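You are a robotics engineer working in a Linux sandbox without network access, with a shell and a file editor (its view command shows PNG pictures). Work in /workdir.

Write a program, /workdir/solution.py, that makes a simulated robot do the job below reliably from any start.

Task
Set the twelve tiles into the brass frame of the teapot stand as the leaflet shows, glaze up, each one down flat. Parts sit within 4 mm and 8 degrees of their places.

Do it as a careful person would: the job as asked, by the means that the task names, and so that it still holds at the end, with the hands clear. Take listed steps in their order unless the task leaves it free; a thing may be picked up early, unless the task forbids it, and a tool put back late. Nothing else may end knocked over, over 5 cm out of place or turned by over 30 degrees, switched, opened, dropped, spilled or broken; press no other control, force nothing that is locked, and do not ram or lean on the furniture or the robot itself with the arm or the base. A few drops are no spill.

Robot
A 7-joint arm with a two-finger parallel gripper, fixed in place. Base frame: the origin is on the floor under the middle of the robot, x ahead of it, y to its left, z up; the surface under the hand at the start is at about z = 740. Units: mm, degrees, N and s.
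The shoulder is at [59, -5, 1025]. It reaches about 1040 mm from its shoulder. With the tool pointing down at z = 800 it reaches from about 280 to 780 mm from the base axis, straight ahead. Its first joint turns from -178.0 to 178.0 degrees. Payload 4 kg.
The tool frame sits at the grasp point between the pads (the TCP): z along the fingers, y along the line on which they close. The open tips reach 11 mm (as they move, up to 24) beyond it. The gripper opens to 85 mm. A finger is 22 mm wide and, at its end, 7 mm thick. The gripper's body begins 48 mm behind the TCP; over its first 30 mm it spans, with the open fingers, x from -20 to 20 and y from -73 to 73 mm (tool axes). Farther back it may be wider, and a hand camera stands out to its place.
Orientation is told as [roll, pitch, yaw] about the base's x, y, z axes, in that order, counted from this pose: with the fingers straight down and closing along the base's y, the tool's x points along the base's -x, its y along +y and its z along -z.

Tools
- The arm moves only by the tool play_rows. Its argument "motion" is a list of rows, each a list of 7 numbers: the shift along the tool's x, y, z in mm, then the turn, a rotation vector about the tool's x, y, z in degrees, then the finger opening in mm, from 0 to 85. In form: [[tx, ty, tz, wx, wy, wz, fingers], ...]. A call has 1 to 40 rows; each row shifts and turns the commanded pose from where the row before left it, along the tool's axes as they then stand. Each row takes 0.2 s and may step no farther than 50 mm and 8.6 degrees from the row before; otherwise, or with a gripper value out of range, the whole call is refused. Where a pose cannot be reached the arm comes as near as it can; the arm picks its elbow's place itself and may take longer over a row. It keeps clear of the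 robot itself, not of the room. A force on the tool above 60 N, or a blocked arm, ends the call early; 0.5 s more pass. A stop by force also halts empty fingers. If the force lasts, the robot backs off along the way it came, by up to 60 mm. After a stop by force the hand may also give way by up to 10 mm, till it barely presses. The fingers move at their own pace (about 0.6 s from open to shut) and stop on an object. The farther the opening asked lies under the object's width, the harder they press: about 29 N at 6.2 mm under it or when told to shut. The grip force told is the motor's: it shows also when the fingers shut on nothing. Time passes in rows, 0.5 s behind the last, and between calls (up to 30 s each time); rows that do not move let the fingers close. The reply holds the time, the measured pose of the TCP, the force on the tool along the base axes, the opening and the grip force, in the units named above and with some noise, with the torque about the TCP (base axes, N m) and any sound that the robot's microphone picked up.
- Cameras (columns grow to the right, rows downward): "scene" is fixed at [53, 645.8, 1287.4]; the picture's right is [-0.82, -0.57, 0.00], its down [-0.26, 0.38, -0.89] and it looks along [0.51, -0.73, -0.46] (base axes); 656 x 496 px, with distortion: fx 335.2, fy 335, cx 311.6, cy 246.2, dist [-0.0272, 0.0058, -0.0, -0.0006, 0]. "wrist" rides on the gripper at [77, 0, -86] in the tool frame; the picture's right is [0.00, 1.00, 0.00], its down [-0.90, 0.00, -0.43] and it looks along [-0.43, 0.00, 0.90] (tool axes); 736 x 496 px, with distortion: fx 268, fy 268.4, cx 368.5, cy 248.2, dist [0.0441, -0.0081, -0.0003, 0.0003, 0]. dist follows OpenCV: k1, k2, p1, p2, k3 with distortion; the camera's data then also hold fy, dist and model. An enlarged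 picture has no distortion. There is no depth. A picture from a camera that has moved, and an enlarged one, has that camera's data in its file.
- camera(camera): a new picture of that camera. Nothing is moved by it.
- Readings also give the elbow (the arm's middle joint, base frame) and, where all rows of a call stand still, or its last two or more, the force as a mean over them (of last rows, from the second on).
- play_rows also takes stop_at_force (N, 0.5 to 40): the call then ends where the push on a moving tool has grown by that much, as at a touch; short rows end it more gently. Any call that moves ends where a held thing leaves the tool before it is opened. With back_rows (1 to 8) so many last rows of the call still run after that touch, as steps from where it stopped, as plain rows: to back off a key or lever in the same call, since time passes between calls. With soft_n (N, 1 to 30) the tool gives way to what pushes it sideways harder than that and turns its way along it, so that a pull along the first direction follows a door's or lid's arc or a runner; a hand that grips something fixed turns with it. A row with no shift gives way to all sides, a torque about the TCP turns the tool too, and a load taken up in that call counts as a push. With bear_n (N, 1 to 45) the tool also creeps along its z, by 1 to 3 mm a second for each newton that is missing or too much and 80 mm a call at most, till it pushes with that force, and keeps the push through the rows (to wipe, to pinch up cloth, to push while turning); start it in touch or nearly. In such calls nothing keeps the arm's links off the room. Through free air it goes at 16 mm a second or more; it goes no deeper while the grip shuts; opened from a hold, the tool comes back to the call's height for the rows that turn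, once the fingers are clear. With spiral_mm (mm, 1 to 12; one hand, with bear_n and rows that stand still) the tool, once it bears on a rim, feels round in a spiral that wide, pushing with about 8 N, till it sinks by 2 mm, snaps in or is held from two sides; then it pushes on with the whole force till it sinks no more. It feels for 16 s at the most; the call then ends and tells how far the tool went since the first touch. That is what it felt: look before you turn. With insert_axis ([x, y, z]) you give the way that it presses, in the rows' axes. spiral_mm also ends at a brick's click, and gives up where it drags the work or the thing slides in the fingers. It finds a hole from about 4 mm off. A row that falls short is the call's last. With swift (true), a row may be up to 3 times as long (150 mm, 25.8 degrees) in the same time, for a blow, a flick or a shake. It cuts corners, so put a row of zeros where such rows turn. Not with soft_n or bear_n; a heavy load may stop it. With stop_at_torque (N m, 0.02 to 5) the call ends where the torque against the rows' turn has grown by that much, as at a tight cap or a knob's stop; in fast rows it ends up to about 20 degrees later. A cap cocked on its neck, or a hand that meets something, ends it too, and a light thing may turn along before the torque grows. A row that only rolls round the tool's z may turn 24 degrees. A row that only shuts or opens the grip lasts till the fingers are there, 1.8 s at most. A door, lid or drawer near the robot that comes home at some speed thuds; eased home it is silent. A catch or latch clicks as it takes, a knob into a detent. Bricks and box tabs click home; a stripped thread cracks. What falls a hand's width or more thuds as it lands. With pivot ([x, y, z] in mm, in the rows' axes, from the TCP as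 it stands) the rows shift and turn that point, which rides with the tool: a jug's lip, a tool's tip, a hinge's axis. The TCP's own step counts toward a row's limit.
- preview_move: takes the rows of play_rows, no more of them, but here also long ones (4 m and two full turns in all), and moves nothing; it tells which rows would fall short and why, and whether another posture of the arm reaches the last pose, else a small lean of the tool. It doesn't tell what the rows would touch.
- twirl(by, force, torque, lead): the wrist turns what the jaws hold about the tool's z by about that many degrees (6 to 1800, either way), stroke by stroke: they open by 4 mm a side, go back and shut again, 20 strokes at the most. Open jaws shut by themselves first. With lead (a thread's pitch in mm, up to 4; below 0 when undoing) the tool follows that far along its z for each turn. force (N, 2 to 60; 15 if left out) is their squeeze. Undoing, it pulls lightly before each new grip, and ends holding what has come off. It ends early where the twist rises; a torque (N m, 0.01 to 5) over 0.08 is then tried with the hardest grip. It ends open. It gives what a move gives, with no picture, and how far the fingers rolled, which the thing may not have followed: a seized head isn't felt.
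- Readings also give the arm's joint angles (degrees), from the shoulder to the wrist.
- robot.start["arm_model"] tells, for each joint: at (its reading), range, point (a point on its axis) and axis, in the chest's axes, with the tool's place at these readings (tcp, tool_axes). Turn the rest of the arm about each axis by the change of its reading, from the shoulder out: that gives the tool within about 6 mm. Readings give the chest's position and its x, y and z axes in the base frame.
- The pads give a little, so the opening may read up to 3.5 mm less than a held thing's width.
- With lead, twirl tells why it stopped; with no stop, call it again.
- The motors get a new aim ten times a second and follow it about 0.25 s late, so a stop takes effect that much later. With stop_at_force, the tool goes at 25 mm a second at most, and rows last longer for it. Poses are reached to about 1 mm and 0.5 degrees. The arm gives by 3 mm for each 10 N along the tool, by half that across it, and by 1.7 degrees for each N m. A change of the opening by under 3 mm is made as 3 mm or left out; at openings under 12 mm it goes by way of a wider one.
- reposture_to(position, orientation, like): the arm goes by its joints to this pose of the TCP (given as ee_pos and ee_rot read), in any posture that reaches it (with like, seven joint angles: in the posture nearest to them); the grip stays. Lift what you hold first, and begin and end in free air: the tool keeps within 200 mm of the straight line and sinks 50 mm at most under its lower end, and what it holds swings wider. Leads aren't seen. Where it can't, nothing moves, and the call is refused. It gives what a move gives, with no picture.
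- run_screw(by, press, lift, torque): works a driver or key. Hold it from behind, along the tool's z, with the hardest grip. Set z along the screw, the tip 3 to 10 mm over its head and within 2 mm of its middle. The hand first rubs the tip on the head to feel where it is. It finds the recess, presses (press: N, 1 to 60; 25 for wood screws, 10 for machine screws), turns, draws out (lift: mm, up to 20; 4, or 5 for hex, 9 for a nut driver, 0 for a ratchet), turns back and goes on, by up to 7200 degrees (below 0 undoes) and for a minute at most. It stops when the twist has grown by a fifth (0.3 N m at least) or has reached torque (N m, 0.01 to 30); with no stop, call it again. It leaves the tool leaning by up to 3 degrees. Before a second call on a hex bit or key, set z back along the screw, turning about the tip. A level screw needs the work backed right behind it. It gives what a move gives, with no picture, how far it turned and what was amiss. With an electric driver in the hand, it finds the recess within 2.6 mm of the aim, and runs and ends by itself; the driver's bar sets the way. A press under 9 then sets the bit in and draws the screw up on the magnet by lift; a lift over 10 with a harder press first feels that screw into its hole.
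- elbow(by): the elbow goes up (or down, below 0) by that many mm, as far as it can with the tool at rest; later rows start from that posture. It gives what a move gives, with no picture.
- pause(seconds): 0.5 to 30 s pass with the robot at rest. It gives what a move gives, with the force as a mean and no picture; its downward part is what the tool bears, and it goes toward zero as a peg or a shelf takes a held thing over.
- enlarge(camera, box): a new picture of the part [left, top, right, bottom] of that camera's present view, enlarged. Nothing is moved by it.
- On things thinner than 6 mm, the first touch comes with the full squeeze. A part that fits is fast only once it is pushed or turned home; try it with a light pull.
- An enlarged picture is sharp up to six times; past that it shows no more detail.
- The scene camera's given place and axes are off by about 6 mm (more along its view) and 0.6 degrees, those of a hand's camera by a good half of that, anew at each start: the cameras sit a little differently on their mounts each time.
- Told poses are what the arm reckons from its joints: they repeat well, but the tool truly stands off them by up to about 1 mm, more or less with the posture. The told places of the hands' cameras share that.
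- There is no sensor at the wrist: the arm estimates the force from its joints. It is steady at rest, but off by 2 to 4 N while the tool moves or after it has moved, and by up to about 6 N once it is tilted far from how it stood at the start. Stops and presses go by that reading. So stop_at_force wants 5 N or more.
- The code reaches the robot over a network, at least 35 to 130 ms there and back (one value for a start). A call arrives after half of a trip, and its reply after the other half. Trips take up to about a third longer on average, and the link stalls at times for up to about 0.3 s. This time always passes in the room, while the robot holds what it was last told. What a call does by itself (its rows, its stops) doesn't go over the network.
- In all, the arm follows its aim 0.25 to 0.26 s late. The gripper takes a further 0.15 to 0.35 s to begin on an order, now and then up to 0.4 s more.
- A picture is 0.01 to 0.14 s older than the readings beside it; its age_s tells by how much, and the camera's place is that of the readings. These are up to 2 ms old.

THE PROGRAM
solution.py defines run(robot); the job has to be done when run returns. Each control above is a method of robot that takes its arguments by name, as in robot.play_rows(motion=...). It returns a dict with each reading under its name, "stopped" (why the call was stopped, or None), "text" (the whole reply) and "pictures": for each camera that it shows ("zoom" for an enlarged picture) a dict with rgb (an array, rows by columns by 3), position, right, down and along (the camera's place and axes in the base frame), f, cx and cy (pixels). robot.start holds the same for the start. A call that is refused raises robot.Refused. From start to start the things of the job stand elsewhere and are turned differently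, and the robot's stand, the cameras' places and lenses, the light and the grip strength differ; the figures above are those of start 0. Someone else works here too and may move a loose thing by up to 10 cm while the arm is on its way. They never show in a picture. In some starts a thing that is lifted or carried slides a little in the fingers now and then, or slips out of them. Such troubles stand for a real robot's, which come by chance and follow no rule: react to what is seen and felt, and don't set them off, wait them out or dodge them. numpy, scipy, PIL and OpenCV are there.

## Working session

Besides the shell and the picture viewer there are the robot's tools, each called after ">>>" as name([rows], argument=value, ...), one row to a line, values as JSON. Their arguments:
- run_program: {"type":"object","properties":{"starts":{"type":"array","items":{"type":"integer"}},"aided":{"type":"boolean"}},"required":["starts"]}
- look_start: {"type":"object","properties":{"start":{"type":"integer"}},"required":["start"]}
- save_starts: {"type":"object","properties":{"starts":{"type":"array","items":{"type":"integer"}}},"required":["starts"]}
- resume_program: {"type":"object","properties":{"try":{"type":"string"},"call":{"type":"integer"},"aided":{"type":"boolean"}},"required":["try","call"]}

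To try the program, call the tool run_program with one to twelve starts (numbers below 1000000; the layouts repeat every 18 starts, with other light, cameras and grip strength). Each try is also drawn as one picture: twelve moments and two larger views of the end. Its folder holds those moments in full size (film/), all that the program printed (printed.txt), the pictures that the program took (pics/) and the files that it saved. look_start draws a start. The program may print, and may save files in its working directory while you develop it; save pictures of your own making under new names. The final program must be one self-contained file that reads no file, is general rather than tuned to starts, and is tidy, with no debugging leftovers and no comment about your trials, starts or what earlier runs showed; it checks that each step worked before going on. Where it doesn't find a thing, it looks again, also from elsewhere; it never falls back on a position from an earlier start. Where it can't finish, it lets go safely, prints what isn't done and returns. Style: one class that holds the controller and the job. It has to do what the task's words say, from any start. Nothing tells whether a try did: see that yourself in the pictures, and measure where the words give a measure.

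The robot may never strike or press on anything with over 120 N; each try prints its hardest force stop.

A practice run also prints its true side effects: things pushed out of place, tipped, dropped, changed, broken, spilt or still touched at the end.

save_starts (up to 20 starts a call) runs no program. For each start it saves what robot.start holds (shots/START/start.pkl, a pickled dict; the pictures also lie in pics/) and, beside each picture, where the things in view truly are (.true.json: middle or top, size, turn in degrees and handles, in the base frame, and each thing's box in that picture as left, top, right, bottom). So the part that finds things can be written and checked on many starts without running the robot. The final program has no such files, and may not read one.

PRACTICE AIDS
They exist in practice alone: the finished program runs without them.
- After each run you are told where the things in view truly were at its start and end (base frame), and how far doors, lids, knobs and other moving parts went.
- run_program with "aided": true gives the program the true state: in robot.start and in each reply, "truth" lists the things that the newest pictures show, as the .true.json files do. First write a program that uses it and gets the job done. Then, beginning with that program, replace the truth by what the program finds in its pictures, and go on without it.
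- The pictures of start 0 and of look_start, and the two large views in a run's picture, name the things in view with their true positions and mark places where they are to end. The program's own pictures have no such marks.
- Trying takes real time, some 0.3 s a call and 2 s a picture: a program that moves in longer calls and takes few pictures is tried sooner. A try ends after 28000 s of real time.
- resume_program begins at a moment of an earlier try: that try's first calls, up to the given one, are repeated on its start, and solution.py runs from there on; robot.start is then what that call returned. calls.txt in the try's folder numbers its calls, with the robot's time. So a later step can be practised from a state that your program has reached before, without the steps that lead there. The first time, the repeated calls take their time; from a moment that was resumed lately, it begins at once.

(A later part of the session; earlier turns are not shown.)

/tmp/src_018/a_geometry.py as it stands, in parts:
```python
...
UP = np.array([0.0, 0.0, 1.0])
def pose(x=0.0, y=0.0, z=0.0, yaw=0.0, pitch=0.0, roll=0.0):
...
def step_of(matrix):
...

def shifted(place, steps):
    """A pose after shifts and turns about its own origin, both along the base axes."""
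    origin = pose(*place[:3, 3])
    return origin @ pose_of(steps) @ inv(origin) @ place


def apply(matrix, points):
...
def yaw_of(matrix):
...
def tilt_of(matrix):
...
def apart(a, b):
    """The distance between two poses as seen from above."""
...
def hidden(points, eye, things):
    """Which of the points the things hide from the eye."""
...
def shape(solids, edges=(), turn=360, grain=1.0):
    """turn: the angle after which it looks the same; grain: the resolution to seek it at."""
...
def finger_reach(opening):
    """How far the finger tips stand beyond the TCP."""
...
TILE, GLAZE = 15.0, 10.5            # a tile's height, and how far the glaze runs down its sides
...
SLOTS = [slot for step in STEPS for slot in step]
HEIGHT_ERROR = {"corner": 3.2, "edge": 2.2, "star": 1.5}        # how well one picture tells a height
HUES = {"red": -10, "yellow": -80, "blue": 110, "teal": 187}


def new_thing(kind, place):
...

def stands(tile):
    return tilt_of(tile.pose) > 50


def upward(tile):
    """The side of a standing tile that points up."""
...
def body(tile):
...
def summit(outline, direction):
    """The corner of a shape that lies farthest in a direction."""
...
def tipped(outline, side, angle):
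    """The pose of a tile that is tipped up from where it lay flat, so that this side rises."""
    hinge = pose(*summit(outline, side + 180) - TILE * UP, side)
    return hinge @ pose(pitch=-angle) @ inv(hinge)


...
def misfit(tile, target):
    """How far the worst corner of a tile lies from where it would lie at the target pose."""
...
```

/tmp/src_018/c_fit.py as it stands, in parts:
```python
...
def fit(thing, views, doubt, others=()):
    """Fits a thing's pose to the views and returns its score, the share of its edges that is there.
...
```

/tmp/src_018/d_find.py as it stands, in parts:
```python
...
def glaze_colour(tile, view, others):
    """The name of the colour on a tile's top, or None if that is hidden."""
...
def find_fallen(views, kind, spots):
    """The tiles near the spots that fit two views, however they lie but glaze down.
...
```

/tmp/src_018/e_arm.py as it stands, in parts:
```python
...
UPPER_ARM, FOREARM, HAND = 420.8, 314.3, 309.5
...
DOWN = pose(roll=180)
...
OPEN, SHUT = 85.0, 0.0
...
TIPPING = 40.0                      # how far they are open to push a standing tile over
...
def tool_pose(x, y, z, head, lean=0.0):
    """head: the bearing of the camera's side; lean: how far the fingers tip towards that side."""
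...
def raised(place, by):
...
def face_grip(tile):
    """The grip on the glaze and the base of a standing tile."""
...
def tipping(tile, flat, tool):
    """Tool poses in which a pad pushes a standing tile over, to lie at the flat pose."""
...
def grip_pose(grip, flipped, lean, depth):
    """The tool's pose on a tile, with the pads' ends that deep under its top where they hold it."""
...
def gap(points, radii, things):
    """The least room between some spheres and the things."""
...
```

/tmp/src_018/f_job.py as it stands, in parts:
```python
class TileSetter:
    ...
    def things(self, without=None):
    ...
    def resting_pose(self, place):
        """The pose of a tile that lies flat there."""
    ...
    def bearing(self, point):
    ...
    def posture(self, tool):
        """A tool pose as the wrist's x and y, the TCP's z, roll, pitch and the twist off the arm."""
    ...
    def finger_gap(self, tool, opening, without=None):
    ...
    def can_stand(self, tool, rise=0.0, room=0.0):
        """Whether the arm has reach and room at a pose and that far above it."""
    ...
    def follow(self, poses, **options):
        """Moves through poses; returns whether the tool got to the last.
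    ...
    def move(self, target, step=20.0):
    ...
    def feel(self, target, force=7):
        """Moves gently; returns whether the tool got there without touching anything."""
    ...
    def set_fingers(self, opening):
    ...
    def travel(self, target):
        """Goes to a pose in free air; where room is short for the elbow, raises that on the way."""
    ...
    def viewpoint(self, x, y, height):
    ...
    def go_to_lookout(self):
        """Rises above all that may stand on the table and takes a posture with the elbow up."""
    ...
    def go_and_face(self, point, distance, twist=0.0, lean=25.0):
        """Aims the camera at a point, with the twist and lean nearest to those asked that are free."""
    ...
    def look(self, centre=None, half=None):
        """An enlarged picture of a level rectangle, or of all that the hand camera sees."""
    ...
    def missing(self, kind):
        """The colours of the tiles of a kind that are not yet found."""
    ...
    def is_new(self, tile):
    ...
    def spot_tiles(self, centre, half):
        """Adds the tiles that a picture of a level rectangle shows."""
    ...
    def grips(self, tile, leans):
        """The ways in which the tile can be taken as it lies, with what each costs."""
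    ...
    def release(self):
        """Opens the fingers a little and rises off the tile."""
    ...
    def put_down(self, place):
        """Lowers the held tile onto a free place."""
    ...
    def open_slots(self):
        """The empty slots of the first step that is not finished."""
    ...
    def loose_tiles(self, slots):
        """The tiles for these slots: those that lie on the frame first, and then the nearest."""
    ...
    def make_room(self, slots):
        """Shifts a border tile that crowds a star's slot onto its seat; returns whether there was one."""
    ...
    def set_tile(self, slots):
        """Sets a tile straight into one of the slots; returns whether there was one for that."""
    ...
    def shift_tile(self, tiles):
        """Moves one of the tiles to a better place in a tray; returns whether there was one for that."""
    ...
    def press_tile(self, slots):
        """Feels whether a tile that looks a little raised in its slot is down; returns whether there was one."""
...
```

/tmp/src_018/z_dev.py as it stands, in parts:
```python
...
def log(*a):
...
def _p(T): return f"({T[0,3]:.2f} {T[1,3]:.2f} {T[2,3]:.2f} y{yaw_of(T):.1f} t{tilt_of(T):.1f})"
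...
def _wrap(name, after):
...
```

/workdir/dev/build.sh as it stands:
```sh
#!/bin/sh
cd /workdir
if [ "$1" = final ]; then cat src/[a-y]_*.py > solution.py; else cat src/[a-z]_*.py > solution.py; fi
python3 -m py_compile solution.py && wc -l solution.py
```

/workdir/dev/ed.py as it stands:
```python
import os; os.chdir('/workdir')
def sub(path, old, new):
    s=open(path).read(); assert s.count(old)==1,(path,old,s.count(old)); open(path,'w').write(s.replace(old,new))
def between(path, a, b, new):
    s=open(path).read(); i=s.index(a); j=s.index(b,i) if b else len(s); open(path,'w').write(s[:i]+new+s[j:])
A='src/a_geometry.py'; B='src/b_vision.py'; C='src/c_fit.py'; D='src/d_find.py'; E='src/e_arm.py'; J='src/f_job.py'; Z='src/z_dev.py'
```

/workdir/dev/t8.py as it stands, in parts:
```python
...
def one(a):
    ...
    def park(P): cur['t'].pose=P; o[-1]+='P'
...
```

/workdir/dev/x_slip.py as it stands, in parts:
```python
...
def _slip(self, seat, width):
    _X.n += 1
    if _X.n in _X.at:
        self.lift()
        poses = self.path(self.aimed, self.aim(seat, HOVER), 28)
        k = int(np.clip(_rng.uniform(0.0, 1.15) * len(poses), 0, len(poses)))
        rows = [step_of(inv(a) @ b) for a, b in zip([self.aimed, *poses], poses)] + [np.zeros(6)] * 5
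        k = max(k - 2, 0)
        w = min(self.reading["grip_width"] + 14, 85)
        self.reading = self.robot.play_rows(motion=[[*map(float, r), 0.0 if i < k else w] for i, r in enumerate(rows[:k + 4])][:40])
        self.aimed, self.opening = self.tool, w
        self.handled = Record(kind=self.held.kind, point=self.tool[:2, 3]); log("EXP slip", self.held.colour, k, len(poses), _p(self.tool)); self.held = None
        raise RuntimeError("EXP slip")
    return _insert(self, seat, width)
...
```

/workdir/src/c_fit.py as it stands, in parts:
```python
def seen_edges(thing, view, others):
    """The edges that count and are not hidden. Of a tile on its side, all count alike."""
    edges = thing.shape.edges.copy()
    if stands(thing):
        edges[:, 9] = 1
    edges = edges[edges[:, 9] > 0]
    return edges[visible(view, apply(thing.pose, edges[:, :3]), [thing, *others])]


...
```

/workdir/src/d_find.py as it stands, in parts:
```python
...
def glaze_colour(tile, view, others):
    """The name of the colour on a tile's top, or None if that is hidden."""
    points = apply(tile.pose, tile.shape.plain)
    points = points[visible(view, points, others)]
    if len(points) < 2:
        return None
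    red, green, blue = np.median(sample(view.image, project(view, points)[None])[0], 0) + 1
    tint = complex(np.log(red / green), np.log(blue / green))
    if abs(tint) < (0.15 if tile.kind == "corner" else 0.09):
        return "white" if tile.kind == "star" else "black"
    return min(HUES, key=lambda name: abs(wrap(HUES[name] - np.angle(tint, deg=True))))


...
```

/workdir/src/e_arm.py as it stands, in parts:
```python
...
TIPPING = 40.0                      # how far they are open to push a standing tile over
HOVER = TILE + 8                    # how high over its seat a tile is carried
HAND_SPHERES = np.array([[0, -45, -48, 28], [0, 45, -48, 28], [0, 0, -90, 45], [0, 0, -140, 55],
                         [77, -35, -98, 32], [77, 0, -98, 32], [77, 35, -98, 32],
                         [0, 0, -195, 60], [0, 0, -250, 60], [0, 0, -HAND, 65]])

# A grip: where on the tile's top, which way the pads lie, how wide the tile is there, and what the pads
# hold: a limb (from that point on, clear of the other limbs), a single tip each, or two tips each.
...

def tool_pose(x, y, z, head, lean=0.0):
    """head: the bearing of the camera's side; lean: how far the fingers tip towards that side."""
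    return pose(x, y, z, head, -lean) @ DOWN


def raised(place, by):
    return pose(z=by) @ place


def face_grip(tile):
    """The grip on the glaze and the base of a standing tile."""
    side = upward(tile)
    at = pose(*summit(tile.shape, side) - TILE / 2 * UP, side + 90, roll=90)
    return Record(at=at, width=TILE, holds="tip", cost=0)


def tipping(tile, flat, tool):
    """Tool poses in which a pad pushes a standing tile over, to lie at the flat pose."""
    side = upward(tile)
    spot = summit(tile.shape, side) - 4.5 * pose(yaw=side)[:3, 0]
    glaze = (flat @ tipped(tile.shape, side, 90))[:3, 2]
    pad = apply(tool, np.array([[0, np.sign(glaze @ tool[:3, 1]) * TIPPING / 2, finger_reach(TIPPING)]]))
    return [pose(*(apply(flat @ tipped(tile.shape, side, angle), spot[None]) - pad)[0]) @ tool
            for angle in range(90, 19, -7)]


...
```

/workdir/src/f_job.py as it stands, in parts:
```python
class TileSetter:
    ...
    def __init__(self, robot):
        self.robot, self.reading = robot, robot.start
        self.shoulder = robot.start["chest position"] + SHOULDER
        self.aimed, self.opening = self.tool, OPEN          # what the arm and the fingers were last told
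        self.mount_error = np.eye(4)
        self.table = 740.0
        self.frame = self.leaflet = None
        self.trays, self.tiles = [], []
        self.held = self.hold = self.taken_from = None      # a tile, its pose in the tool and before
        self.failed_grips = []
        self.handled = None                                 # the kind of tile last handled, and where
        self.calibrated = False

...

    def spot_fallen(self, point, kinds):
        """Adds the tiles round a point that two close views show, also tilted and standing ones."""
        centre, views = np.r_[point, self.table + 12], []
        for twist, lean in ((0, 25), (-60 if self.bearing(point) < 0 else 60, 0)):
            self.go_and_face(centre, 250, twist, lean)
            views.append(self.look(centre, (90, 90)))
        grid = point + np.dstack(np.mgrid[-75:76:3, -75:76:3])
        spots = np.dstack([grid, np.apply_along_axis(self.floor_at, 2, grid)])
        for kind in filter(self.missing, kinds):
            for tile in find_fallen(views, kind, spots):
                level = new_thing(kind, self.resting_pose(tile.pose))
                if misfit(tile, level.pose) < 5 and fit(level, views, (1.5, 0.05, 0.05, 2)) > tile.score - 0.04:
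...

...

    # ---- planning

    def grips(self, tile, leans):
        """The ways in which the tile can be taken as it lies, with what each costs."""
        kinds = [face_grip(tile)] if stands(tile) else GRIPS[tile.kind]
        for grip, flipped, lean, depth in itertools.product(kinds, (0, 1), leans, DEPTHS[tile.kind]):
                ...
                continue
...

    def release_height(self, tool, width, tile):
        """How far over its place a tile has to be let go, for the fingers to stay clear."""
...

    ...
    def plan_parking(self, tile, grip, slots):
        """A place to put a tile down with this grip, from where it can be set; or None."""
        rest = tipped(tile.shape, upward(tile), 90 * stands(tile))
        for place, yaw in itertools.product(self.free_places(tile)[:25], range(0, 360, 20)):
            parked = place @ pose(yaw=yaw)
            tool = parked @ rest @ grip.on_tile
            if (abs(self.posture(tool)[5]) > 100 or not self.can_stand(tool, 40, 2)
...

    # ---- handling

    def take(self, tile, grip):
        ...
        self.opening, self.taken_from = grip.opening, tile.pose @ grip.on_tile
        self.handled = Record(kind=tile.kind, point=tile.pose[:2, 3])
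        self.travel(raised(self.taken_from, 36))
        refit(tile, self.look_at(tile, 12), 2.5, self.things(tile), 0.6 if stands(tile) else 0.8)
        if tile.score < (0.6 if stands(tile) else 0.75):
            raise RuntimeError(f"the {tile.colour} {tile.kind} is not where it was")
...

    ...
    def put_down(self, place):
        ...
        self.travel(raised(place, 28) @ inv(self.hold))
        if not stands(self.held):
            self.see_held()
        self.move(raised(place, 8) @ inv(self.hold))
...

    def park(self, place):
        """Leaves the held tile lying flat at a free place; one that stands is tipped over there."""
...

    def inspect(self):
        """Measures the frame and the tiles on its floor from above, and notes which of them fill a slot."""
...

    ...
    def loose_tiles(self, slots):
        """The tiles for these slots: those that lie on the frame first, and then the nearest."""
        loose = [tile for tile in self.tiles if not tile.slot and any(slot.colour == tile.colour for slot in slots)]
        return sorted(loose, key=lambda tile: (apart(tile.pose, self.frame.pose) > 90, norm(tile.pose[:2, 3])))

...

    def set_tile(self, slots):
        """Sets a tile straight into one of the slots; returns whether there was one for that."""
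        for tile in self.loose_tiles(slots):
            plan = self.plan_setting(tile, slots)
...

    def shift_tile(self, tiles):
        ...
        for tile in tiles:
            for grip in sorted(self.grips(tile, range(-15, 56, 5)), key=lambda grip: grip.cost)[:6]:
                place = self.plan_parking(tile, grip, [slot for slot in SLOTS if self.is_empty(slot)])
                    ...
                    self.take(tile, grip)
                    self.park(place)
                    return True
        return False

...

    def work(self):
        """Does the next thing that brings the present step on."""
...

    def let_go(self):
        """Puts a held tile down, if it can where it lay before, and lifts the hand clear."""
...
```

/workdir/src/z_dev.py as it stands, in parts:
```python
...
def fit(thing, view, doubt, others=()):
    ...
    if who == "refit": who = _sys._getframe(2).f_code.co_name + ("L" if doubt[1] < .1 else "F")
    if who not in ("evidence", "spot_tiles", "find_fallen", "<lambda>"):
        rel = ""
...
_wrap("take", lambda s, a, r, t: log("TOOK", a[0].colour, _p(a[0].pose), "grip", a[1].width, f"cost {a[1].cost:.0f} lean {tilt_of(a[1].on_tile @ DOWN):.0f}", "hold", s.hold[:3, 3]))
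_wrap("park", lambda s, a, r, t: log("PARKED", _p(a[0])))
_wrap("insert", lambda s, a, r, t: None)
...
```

View /workdir/my/m1.png

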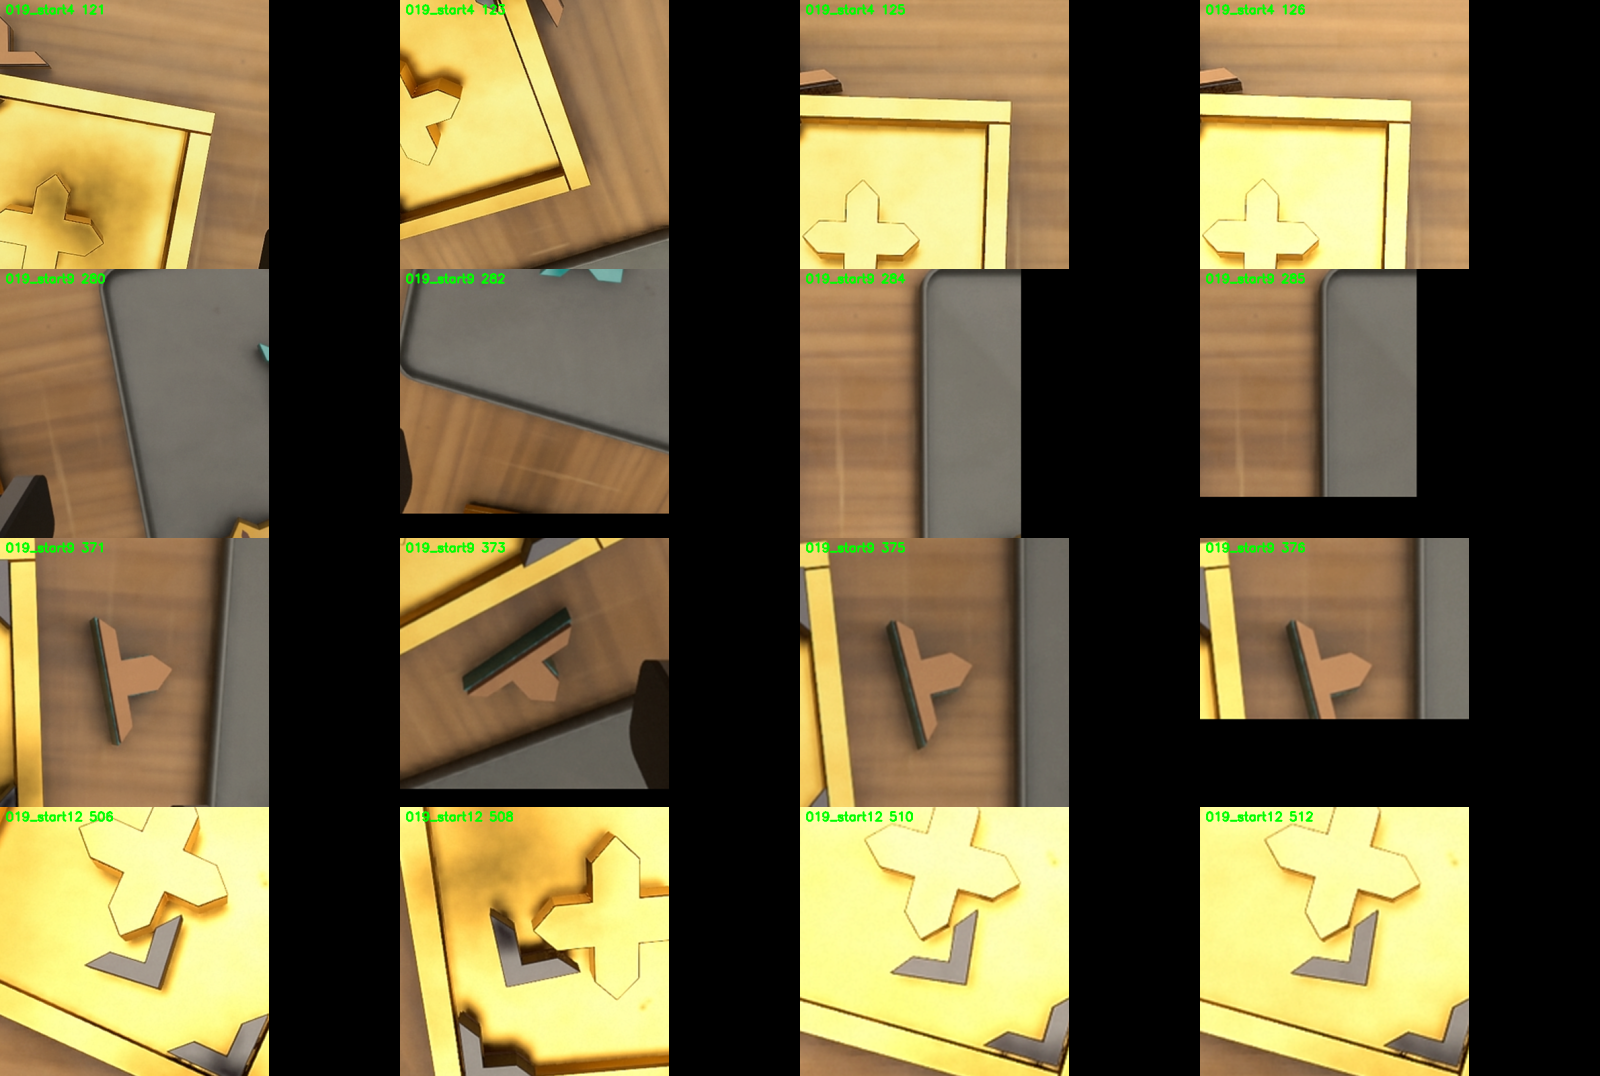

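```bash
cd /workdir && PYTHONPATH=dev python3 - <<'EOF'
from ed import *
# geometry
sub(A,'''def stands(tile):
    return tilt_of(tile.pose) > 50

''','''def toppled(tile):
    """Whether a tile stands on a side or lies glaze down."""
    return tilt_of(tile.pose) > 50


def stands(tile):
    return 50 < tilt_of(tile.pose) < 130

''')
sub(A,'''    return hinge @ pose(pitch=-angle) @ inv(hinge)
''','''    place = hinge @ pose(pitch=-angle) @ inv(hinge)
    return raised(place, -TILE - apply(place, outline.body)[:, 2].min())
''')
sub(E,'''def raised(place, by):
    return pose(z=by) @ place


''','')
sub(A,'''def shifted(place, steps):''','''def raised(place, by):
    return pose(z=by) @ place


def shifted(place, steps):''')
sub(C,'''Of a tile on its side, all count alike."""
    edges = thing.shape.edges.copy()
    if stands(thing):''','''Of a toppled tile, all count alike."""
    edges = thing.shape.edges.copy()
    if toppled(thing):''')
sub(D,'''    """The name of the colour on a tile's top, or None if that is hidden."""
    points = apply(tile.pose, tile.shape.plain)
''','''    """The name of the colour on a tile's top, or on its side if it stands; None if that is hidden."""
    points = apply(tile.pose, tile.shape.plain - 4 * stands(tile) * UP)
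''')
# grips
between(E,"# A grip: where","def tool_pose",'''UNDERSIDE = pose(z=-TILE, roll=180)


def new_grip(at, width, holds, depths, cost=0, landing=np.eye(4)):
    """A way to hold a tile.

    at: where on the tile, and which way the pads lie; width: how wide the tile is there;
    holds: a "limb" (from that point on, clear of the other limbs), a single "tip" each, or two "tips" each;
    depths: how far down the pads may reach; landing: how it puts the tile down, as seen from lying flat.
    """
    return Record(at=at, width=width, holds=holds, depths=depths, cost=cost, landing=landing)


GRIPS = {
    "corner": [new_grip(pose(yaw=45), 40.4, "tip", (5.5, 8.5, 11.5)),
               new_grip(pose(-4.6, -10.46, yaw=0), 7.68, "limb", (5.5, 8.5, 11.5), 30),
               new_grip(pose(-10.46, -4.6, yaw=90), 7.68, "limb", (5.5, 8.5, 11.5), 30)],
    "edge": [new_grip(pose(0, -5.0, yaw=90), 16.76, "limb", (5.5, 10.5)),
             new_grip(pose(10.0, -10.81, yaw=0), 7.68, "limb", (5.5, 10.5), 25),
             new_grip(pose(-10.0, -10.81, yaw=180), 7.68, "limb", (5.5, 10.5), 25)],
    "star": [new_grip(pose(yaw=22.5 + yaw), 55.0, "tips", (6.0,)) for yaw in (0, 45, 90, 135)],
}


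''')
sub(E,"[0, 0, -HAND, 65]])\n\nUNDERSIDE","[0, 0, -HAND, 65]])\nUNDERSIDE")
between(E,"def face_grip","def tipping",'''def grips_for(tile):
    """The grips on a tile as it lies. One that stands is held by its faces, one on its glaze is stood up."""
    if stands(tile):
        side = upward(tile)
        at = pose(*summit(tile.shape, side) - TILE / 2 * UP, side + 90, roll=90)
        return [new_grip(at, TILE, "tip", (5.5, 8.5, 11.5), landing=tipped(tile.shape, side, 90))]
    if toppled(tile):
        return [new_grip(grip.at @ UNDERSIDE, grip.width, grip.holds, (12.5,), landing=tipped(tile.shape, side, 105))
                for grip in GRIPS[tile.kind] if (side := round(yaw_of(grip.at))) in tile.shape.sides]
    return GRIPS[tile.kind]


def turned_over(tile):
    """A tile that lies glaze down with the outline of this one."""
    axis = GRIPS[tile.kind][0].at
    return new_thing(tile.kind, tile.pose @ axis @ UNDERSIDE @ inv(axis))


''')
# job
sub(J,"        self.handled = None                                 # the kind of tile last handled, and where\n","        self.handled = None                                 # the tile that the hand went for last\n")
sub(J,'''                self.handled = Record(kind=self.held.kind, point=self.tool[:2, 3])
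''','')
sub(J,"        self.handled = Record(kind=tile.kind, point=tile.pose[:2, 3])\n","        self.handled = tile\n")
between(J,"    def spot_fallen","    # ---- planning",'''    def tell_fallen(self, tile, views):
        """How a tile that fits two views lies, and which colour it has; None if it is no tile."""
        level = new_thing(tile.kind, self.resting_pose(tile.pose))
        if misfit(tile, level.pose) < 5 and fit(level, views, (1.5, 0.05, 0.05, 2)) > tile.score - 0.04:
            tile = level
        wanted = self.missing(tile.kind)
        colours = [glaze_colour(tile, view, []) for view in (views if stands(tile) else views[:1])]
        tile.colour = next((colour for colour in colours if colour in wanted), None)
        if not tile.colour and not toppled(tile) and tile.kind != "star" and colours[0] in CLAY:
            tile = turned_over(tile)
            fit(tile, views, (1.5, 2, 6, 3))
            tile.colour = wanted[0]
        room = min(gap(body(tile), 0, self.things()), body(tile)[:, 2].min() - self.table)
        return tile if tile.score > 0.7 and abs(room) < 3 and self.is_new(tile) else None

    def spot_fallen(self, point, kinds):
        """Adds the tiles round a point that two close views show, however they lie."""
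        centre, views = np.r_[point, self.table + 12], []
        for twist, lean in ((0, 25), (-60 if self.bearing(point) < 0 else 60, 0)):
            self.go_and_face(centre, 250, twist, lean)
            views.append(self.look(centre, (90, 90)))
        grid = point + np.dstack(np.mgrid[-75:76:3, -75:76:3])
        spots = np.dstack([grid, np.apply_along_axis(self.floor_at, 2, grid)])
        for kind in filter(self.missing, kinds):
            for guess in find_fallen(views, kind, spots):
                if self.missing(kind) and (tile := self.tell_fallen(guess, views)):
                    self.tiles.append(tile)

    def find_tiles(self):
        """Seeks the tiles that are not yet set: where one may have fallen, strip by strip, then from close by."""
        odd = [tile for tile in self.tiles if not tile.slot and (tile is self.handled or tilt_of(tile.pose) > 8)]
        self.tiles = [tile for tile in self.tiles if tile.slot]
        for tile in odd:
            with suppress(RuntimeError):
                self.spot_fallen(tile.pose[:2, 3], [tile.kind])
        for x, y in ((520, 90), (520, -260), (520, 440), (620, 265), (620, -85), (500, 540), (500, -450)):
            if len(self.tiles) < len(SLOTS):
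                self.travel(self.viewpoint(x, y, 320))
            for ahead in (140, 320, -40):
                if len(self.tiles) < len(SLOTS):
                    self.spot_tiles((x + ahead, y), (135, 215))
        middle = (self.handled or self.frame).pose[:2, 3]
        cells = np.array(list(itertools.product((520, 650, 780), range(-400, 650, 130))))
        for cell in sorted(cells, key=lambda cell: norm(cell - middle))[:9 if self.handled else None]:
            if len(self.tiles) < len(SLOTS):
                with suppress(RuntimeError):
                    self.spot_fallen(cell, GRIPS)

''')
sub(A,'HUES = {"red": -10, "yellow": -80, "blue": 110, "teal": 187}\n','HUES = {"red": -10, "yellow": -80, "blue": 110, "teal": 187}\nCLAY = ("red", "yellow")            # what a tile\'s bare underside passes for\n')
between(J,"        kinds = [face_grip(tile)]","    def release_height",'''        for grip, flipped, lean in itertools.product(grips_for(tile), (0, 1), leans):
            for depth in grip.depths:
                on_tile = grip_pose(grip, flipped, lean, depth)
                tool, landed = tile.pose @ on_tile, grip.landing @ on_tile
                lands_low = tilt_of(landed @ DOWN) > 56 or landed[2, 0] < -0.5
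                if lands_low or not self.can_stand(tool, 40):
                    continue
                play = next((play for play in (12, 6) if self.finger_gap(tool, grip.width + play, tile) > 1.2), 0)
                if play:
                    blind = grip.holds == "limb" and not flipped
                    bite = depth - (grip.holds != "tip") * 11 * abs(np.sin(np.radians(lean)))
                    failures = sum(norm(step_of(inv(failed) @ tool)) < 20 for failed in self.failed_grips)
                    cost = grip.cost + abs(lean) - 2 * min(depth, 10.5) - play + abs(self.posture(tool)[5]) / 15
                    yield Record(on_tile=on_tile, width=grip.width, opening=grip.width + play, landing=grip.landing,
                                 cost=cost + 8 * max(5.5 - bite, 0) + 40 * blind + 25 * failures)

''')
sub(J,"        rest = tipped(tile.shape, upward(tile), 90 * stands(tile))\n","")
sub(J,"parked @ rest @ grip.on_tile","parked @ grip.landing @ grip.on_tile")
sub(J,"self.things(tile), 0.6 if stands(tile) else 0.8)\n        if tile.score < (0.6 if stands(tile) else 0.75):","self.things(tile), 0.6 if toppled(tile) else 0.8)\n        if tile.score < (0.6 if toppled(tile) else 0.75):")
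sub(J,"        if not stands(self.held):\n","        if not toppled(self.held):\n")
between(J,"    def park(self","    def inspect",'''    def park(self, place, grip):
        """Leaves the held tile at a free place. One that stood is tipped over there, to lie flat."""
        tile, stood, was_toppled = self.held, stands(self.held), toppled(self.held)
        self.put_down(place @ grip.landing)
        if stood:
            self.held = None
            self.set_fingers(TIPPING)
            self.follow(tipping(tile, place, self.aimed), stop_at_force=7)
            self.move(raised(self.aimed, 40))
            self.opening = OPEN
        else:
            self.release()
        if was_toppled:
            self.find_tiles()

''')
sub(J,"self.grips(tile, range(-15, 56, 5))","self.grips(tile, range(-25, 56, 5))")
sub(J,"                    self.park(place)\n","                    self.park(place, grip)\n")
sub(J,'''    def set_tile(self, slots):
        """Sets a tile straight into one of the slots; returns whether there was one for that."""
        for tile in self.loose_tiles(slots):''','''    def set_tile(self, tiles, slots):
        """Sets one of the tiles straight into one of the slots; returns whether there was one for that."""
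        for tile in tiles:''')
sub(J,'''        """The tiles for these slots: those that lie on the frame first, and then the nearest."""''','''        """The tiles for these slots, the nearest first."""''')
sub(J,"key=lambda tile: (apart(tile.pose, self.frame.pose) > 90, norm(tile.pose[:2, 3])))","key=lambda tile: norm(tile.pose[:2, 3]))")
sub(J,'''    # ---- handling
''','''    def plan_push(self, tile):
        """From where to where the shut fingers push a tile so that it gains the most room; or None."""
        pushes, points = [], body(tile)
        upper = points[points[:, 2] > points[:, 2].max() - 8]
        for heading, head in itertools.product(range(0, 360, 15), (90, -90)):
            way = pose(yaw=heading)[:3, 0]
            rear = upper[np.argmin(upper @ way)]
            start = tool_pose(*rear - 10 * way + (finger_reach(SHUT) - 4) * UP, heading + head)
            end = pose(*(PUSH + 3) * way) @ start
            rooms = [gap(points + share * PUSH * way + 2 * UP, 0, self.things(tile)) for share in (0.5, 1)]
            if (min(rooms) > -0.5 and self.can_stand(start, 40)
                    and min(self.finger_gap(start, SHUT), self.finger_gap(end, SHUT, tile)) > 1):
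                around = np.c_[points[:, :2], np.full(len(points), rear[2] - 4)] + PUSH * way
                pushes.append(Record(start=start, end=end, room=min(gap(around, 0, self.things(tile)), 20)))
        return max(pushes, key=lambda push: push.room, default=None)

    # ---- handling
''')
sub(E,"HOVER = TILE + 8 ","PUSH = 14.0                         # how far a tile is pushed that leaves no room for the fingers\nHOVER = TILE + 8 ")
between(J,"    def work(self)","    def let_go",'''    def push_tile(self, tiles):
        """Pushes one of the tiles to where it has more room, if it can; everything then has to be seen afresh."""
        for tile in tiles:
            if push := self.plan_push(tile):
                self.handled = tile
                self.travel(raised(push.start, 40))
                self.set_fingers(SHUT)
                self.move(raised(push.start, 16))
                if self.feel(push.start):
                    self.feel(push.end)
                raise RuntimeError(f"the {tile.colour} {tile.kind} had to be pushed free")

    def work(self):
        """Does the next thing that brings the present step on. Tiles astray on the frame come first."""
        slots, self.taken_from = self.open_slots(), None
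        due = self.loose_tiles(slots)
        loose = [tile for tile in self.tiles if not tile.slot]
        astray = [tile for tile in loose if apart(tile.pose, self.frame.pose) < 90]
        neighbours = [tile for tile in loose if tile.kind != slots[0].kind
                      and any(apart(tile.pose, other.pose) < 75 for other in due)]
        if abs(self.reading["joint angles"][4]) > 90 or self.reading["joint angles"][5] < -5:
            self.go_to_lookout()
        if not (self.press_tile(slots)
                or self.set_tile(astray, slots) or self.shift_tile(astray) or self.push_tile(astray)
                or self.make_room(slots) or self.set_tile(due, slots) or self.shift_tile(due)
                or self.shift_tile(neighbours) or self.push_tile(due)):
            raise RuntimeError(f"no {slots[0].kind} tile can be taken")

''')
sub(Z,'''_wrap("park", lambda''','''_wrap("plan_push", lambda s, a, r, t: log("PUSHPLAN", _p(a[0].pose), r and (_p(r.start), _p(r.end), r.room)))
_wrap("tell_fallen", lambda s, a, r, t: r and log("TOLD", r.colour, _p(r.pose), f"{r.score:.2f}"))
_wrap("park", lambda''')
sub(Z,'"find_fallen", "<lambda>")','"find_fallen", "tell_fallen", "<lambda>")')
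EOF
sed -i 's/self.handled = Record(kind=self.held.kind, point=self.tool\[:2, 3\]); log/self.held.pose = self.tool @ self.hold; log/' dev/x_slip.py
dev/build.sh; grep -n "DEPTHS\|face_grip\|handled" src/*.py; cat dev/t8.py
```

```text
1588 solution.py
src/f_job.py:15:        self.handled = None                                 # the tile that the hand went for last
src/f_job.py:363:        odd = [tile for tile in self.tiles if not tile.slot and (tile is self.handled or tilt_of(tile.pose) > 8)]
src/f_job.py:374:        middle = (self.handled or self.frame).pose[:2, 3]
src/f_job.py:376:        for cell in sorted(cells, key=lambda cell: norm(cell - middle))[:9 if self.handled else None]:
src/f_job.py:481:        self.handled = tile
src/f_job.py:673:                self.handled = tile
# offline planning on the true layouts; arg: start[:seed] (a seed moves the frame by up to 100 mm)
from lib import *
from multiprocessing import Pool
def world(s):
    st=pickle.load(open(f'shots/{s}/start.pkl','rb')); me=TileSetter(Record(start=st)); T=true_things(truth(s))
    me.frame=[t for t in T if t.kind=='frame'][0]; L=[t for t in T if t.kind=='leaflet']
    me.leaflet=L[0] if L else new_thing('leaflet',{8:pose(880,-1,740,-86),14:pose(382,74,740,88)}[s])
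    me.frame.pose=turned_like(me.frame.pose,me.leaflet.pose)
    me.tiles=[t for t in T if t.kind in GRIPS]
    v=make_view(pic(s,'wide0'),np.eye(4),85); me.trays=[new_thing('tray',P) for c,P in candidates(v,'tray',(620,90),(380,600),751,.3)[:2]]
    return me
def one(a):
    s,seed=(list(map(int,a.split(':')))+[0])[:2]; me=world(s); o=[a]; t0=time.time(); rg=np.random.default_rng(seed*100+s)
    if seed:
        for _ in range(2000):
            ang=rg.uniform(0,360); P=pose(*(pose(yaw=ang)[:2,0]*rg.uniform(40,100)))@me.frame.pose@pose(yaw=rg.uniform(-20,20))
            pts=apply(P,ring(box(-76,76,-76,76),-18,10)[:,:3])
            if gap(pts,0,[me.leaflet,*me.trays])>0: o.append(f'moved{(P-me.frame.pose)[:2,3].round()}'); me.frame.pose=P; break
    cur={}
    def take(tile,grip):
        cur['t']=tile; cur['g']=grip; tile.slot=None; l=tilt_of(grip.on_tile@DOWN)
        o.append(f"{tile.kind[0]}"+(f"w{grip.width:.0f}l{l:.0f}c{grip.cost:.0f}" if grip.cost>5 else ""))
    def insert(seat,w):
        t=cur['t']; t.pose=me.frame.pose@seat; t.slot=[sl for sl in SLOTS if fills(t,sl,me.frame)][0]
    def park(P): cur['t'].pose=P; o[-1]+='P'
    me.take,me.insert,me.park=take,insert,park; me.travel=lambda t:0; me.go_to_lookout=lambda:0
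    me.inspect=lambda: me.go_and_face(me.frame.pose[:3,3],165)
    try:
        for tw,l,y in ((0,20,-60),(0,20,60),(110,0,0),(-110,0,0),(0,0,0)): me.go_and_face(me.frame.pose[:3,3]+[0,y,0],215,tw,l)
        for i in range(24):
            if me.open_slots(): me.work()
    except RuntimeError as e: o.append('FAIL '+str(e))
    return ' '.join(o)+f' {time.time()-t0:.0f}s'
if __name__=='__main__':
    for r in Pool(2).imap(one,sys.argv[1:] or map(str,range(18))): print(r,flush=True)
```

```bash
cd /workdir; ls; wc -l src/*; cat dev/build.sh; ls dev; ls runs | tail -5
```

```text
__pycache__
dev
my
pics
runs
shots
solution.py
src
start0
survey.py
  325 src/a_geometry.py
   77 src/b_vision.py
  120 src/c_fit.py
  115 src/d_find.py
  112 src/e_arm.py
  747 src/f_job.py
   92 src/z_dev.py
 1588 total
#!/bin/sh
cd /workdir
if [ "$1" = final ]; then cat src/[a-y]_*.py > solution.py; else cat src/[a-z]_*.py > solution.py; fi
python3 -m py_compile solution.py && wc -l solution.py
allfit.py
base.py
build.sh
crop.py
ed.py
elb.py
ex1.py
ex2.py
ex3.py
ff.py
ff2.py
ff3.py
geo.py
lg.sh
lib.py
mont.py
ov.py
ov2.py
sc.py
sum.sh
t1.py
t10.py
t2.py
t3.py
t4.py
t5.py
t6.py
t7.py
t8.py
t9.py
truth.py
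wr.py
x1.py
x2.py
x_drop.py
x_grip.py
x_slip.py
x_steps.py
019_start2
019_start3
019_start4
019_start6
019_start9
```

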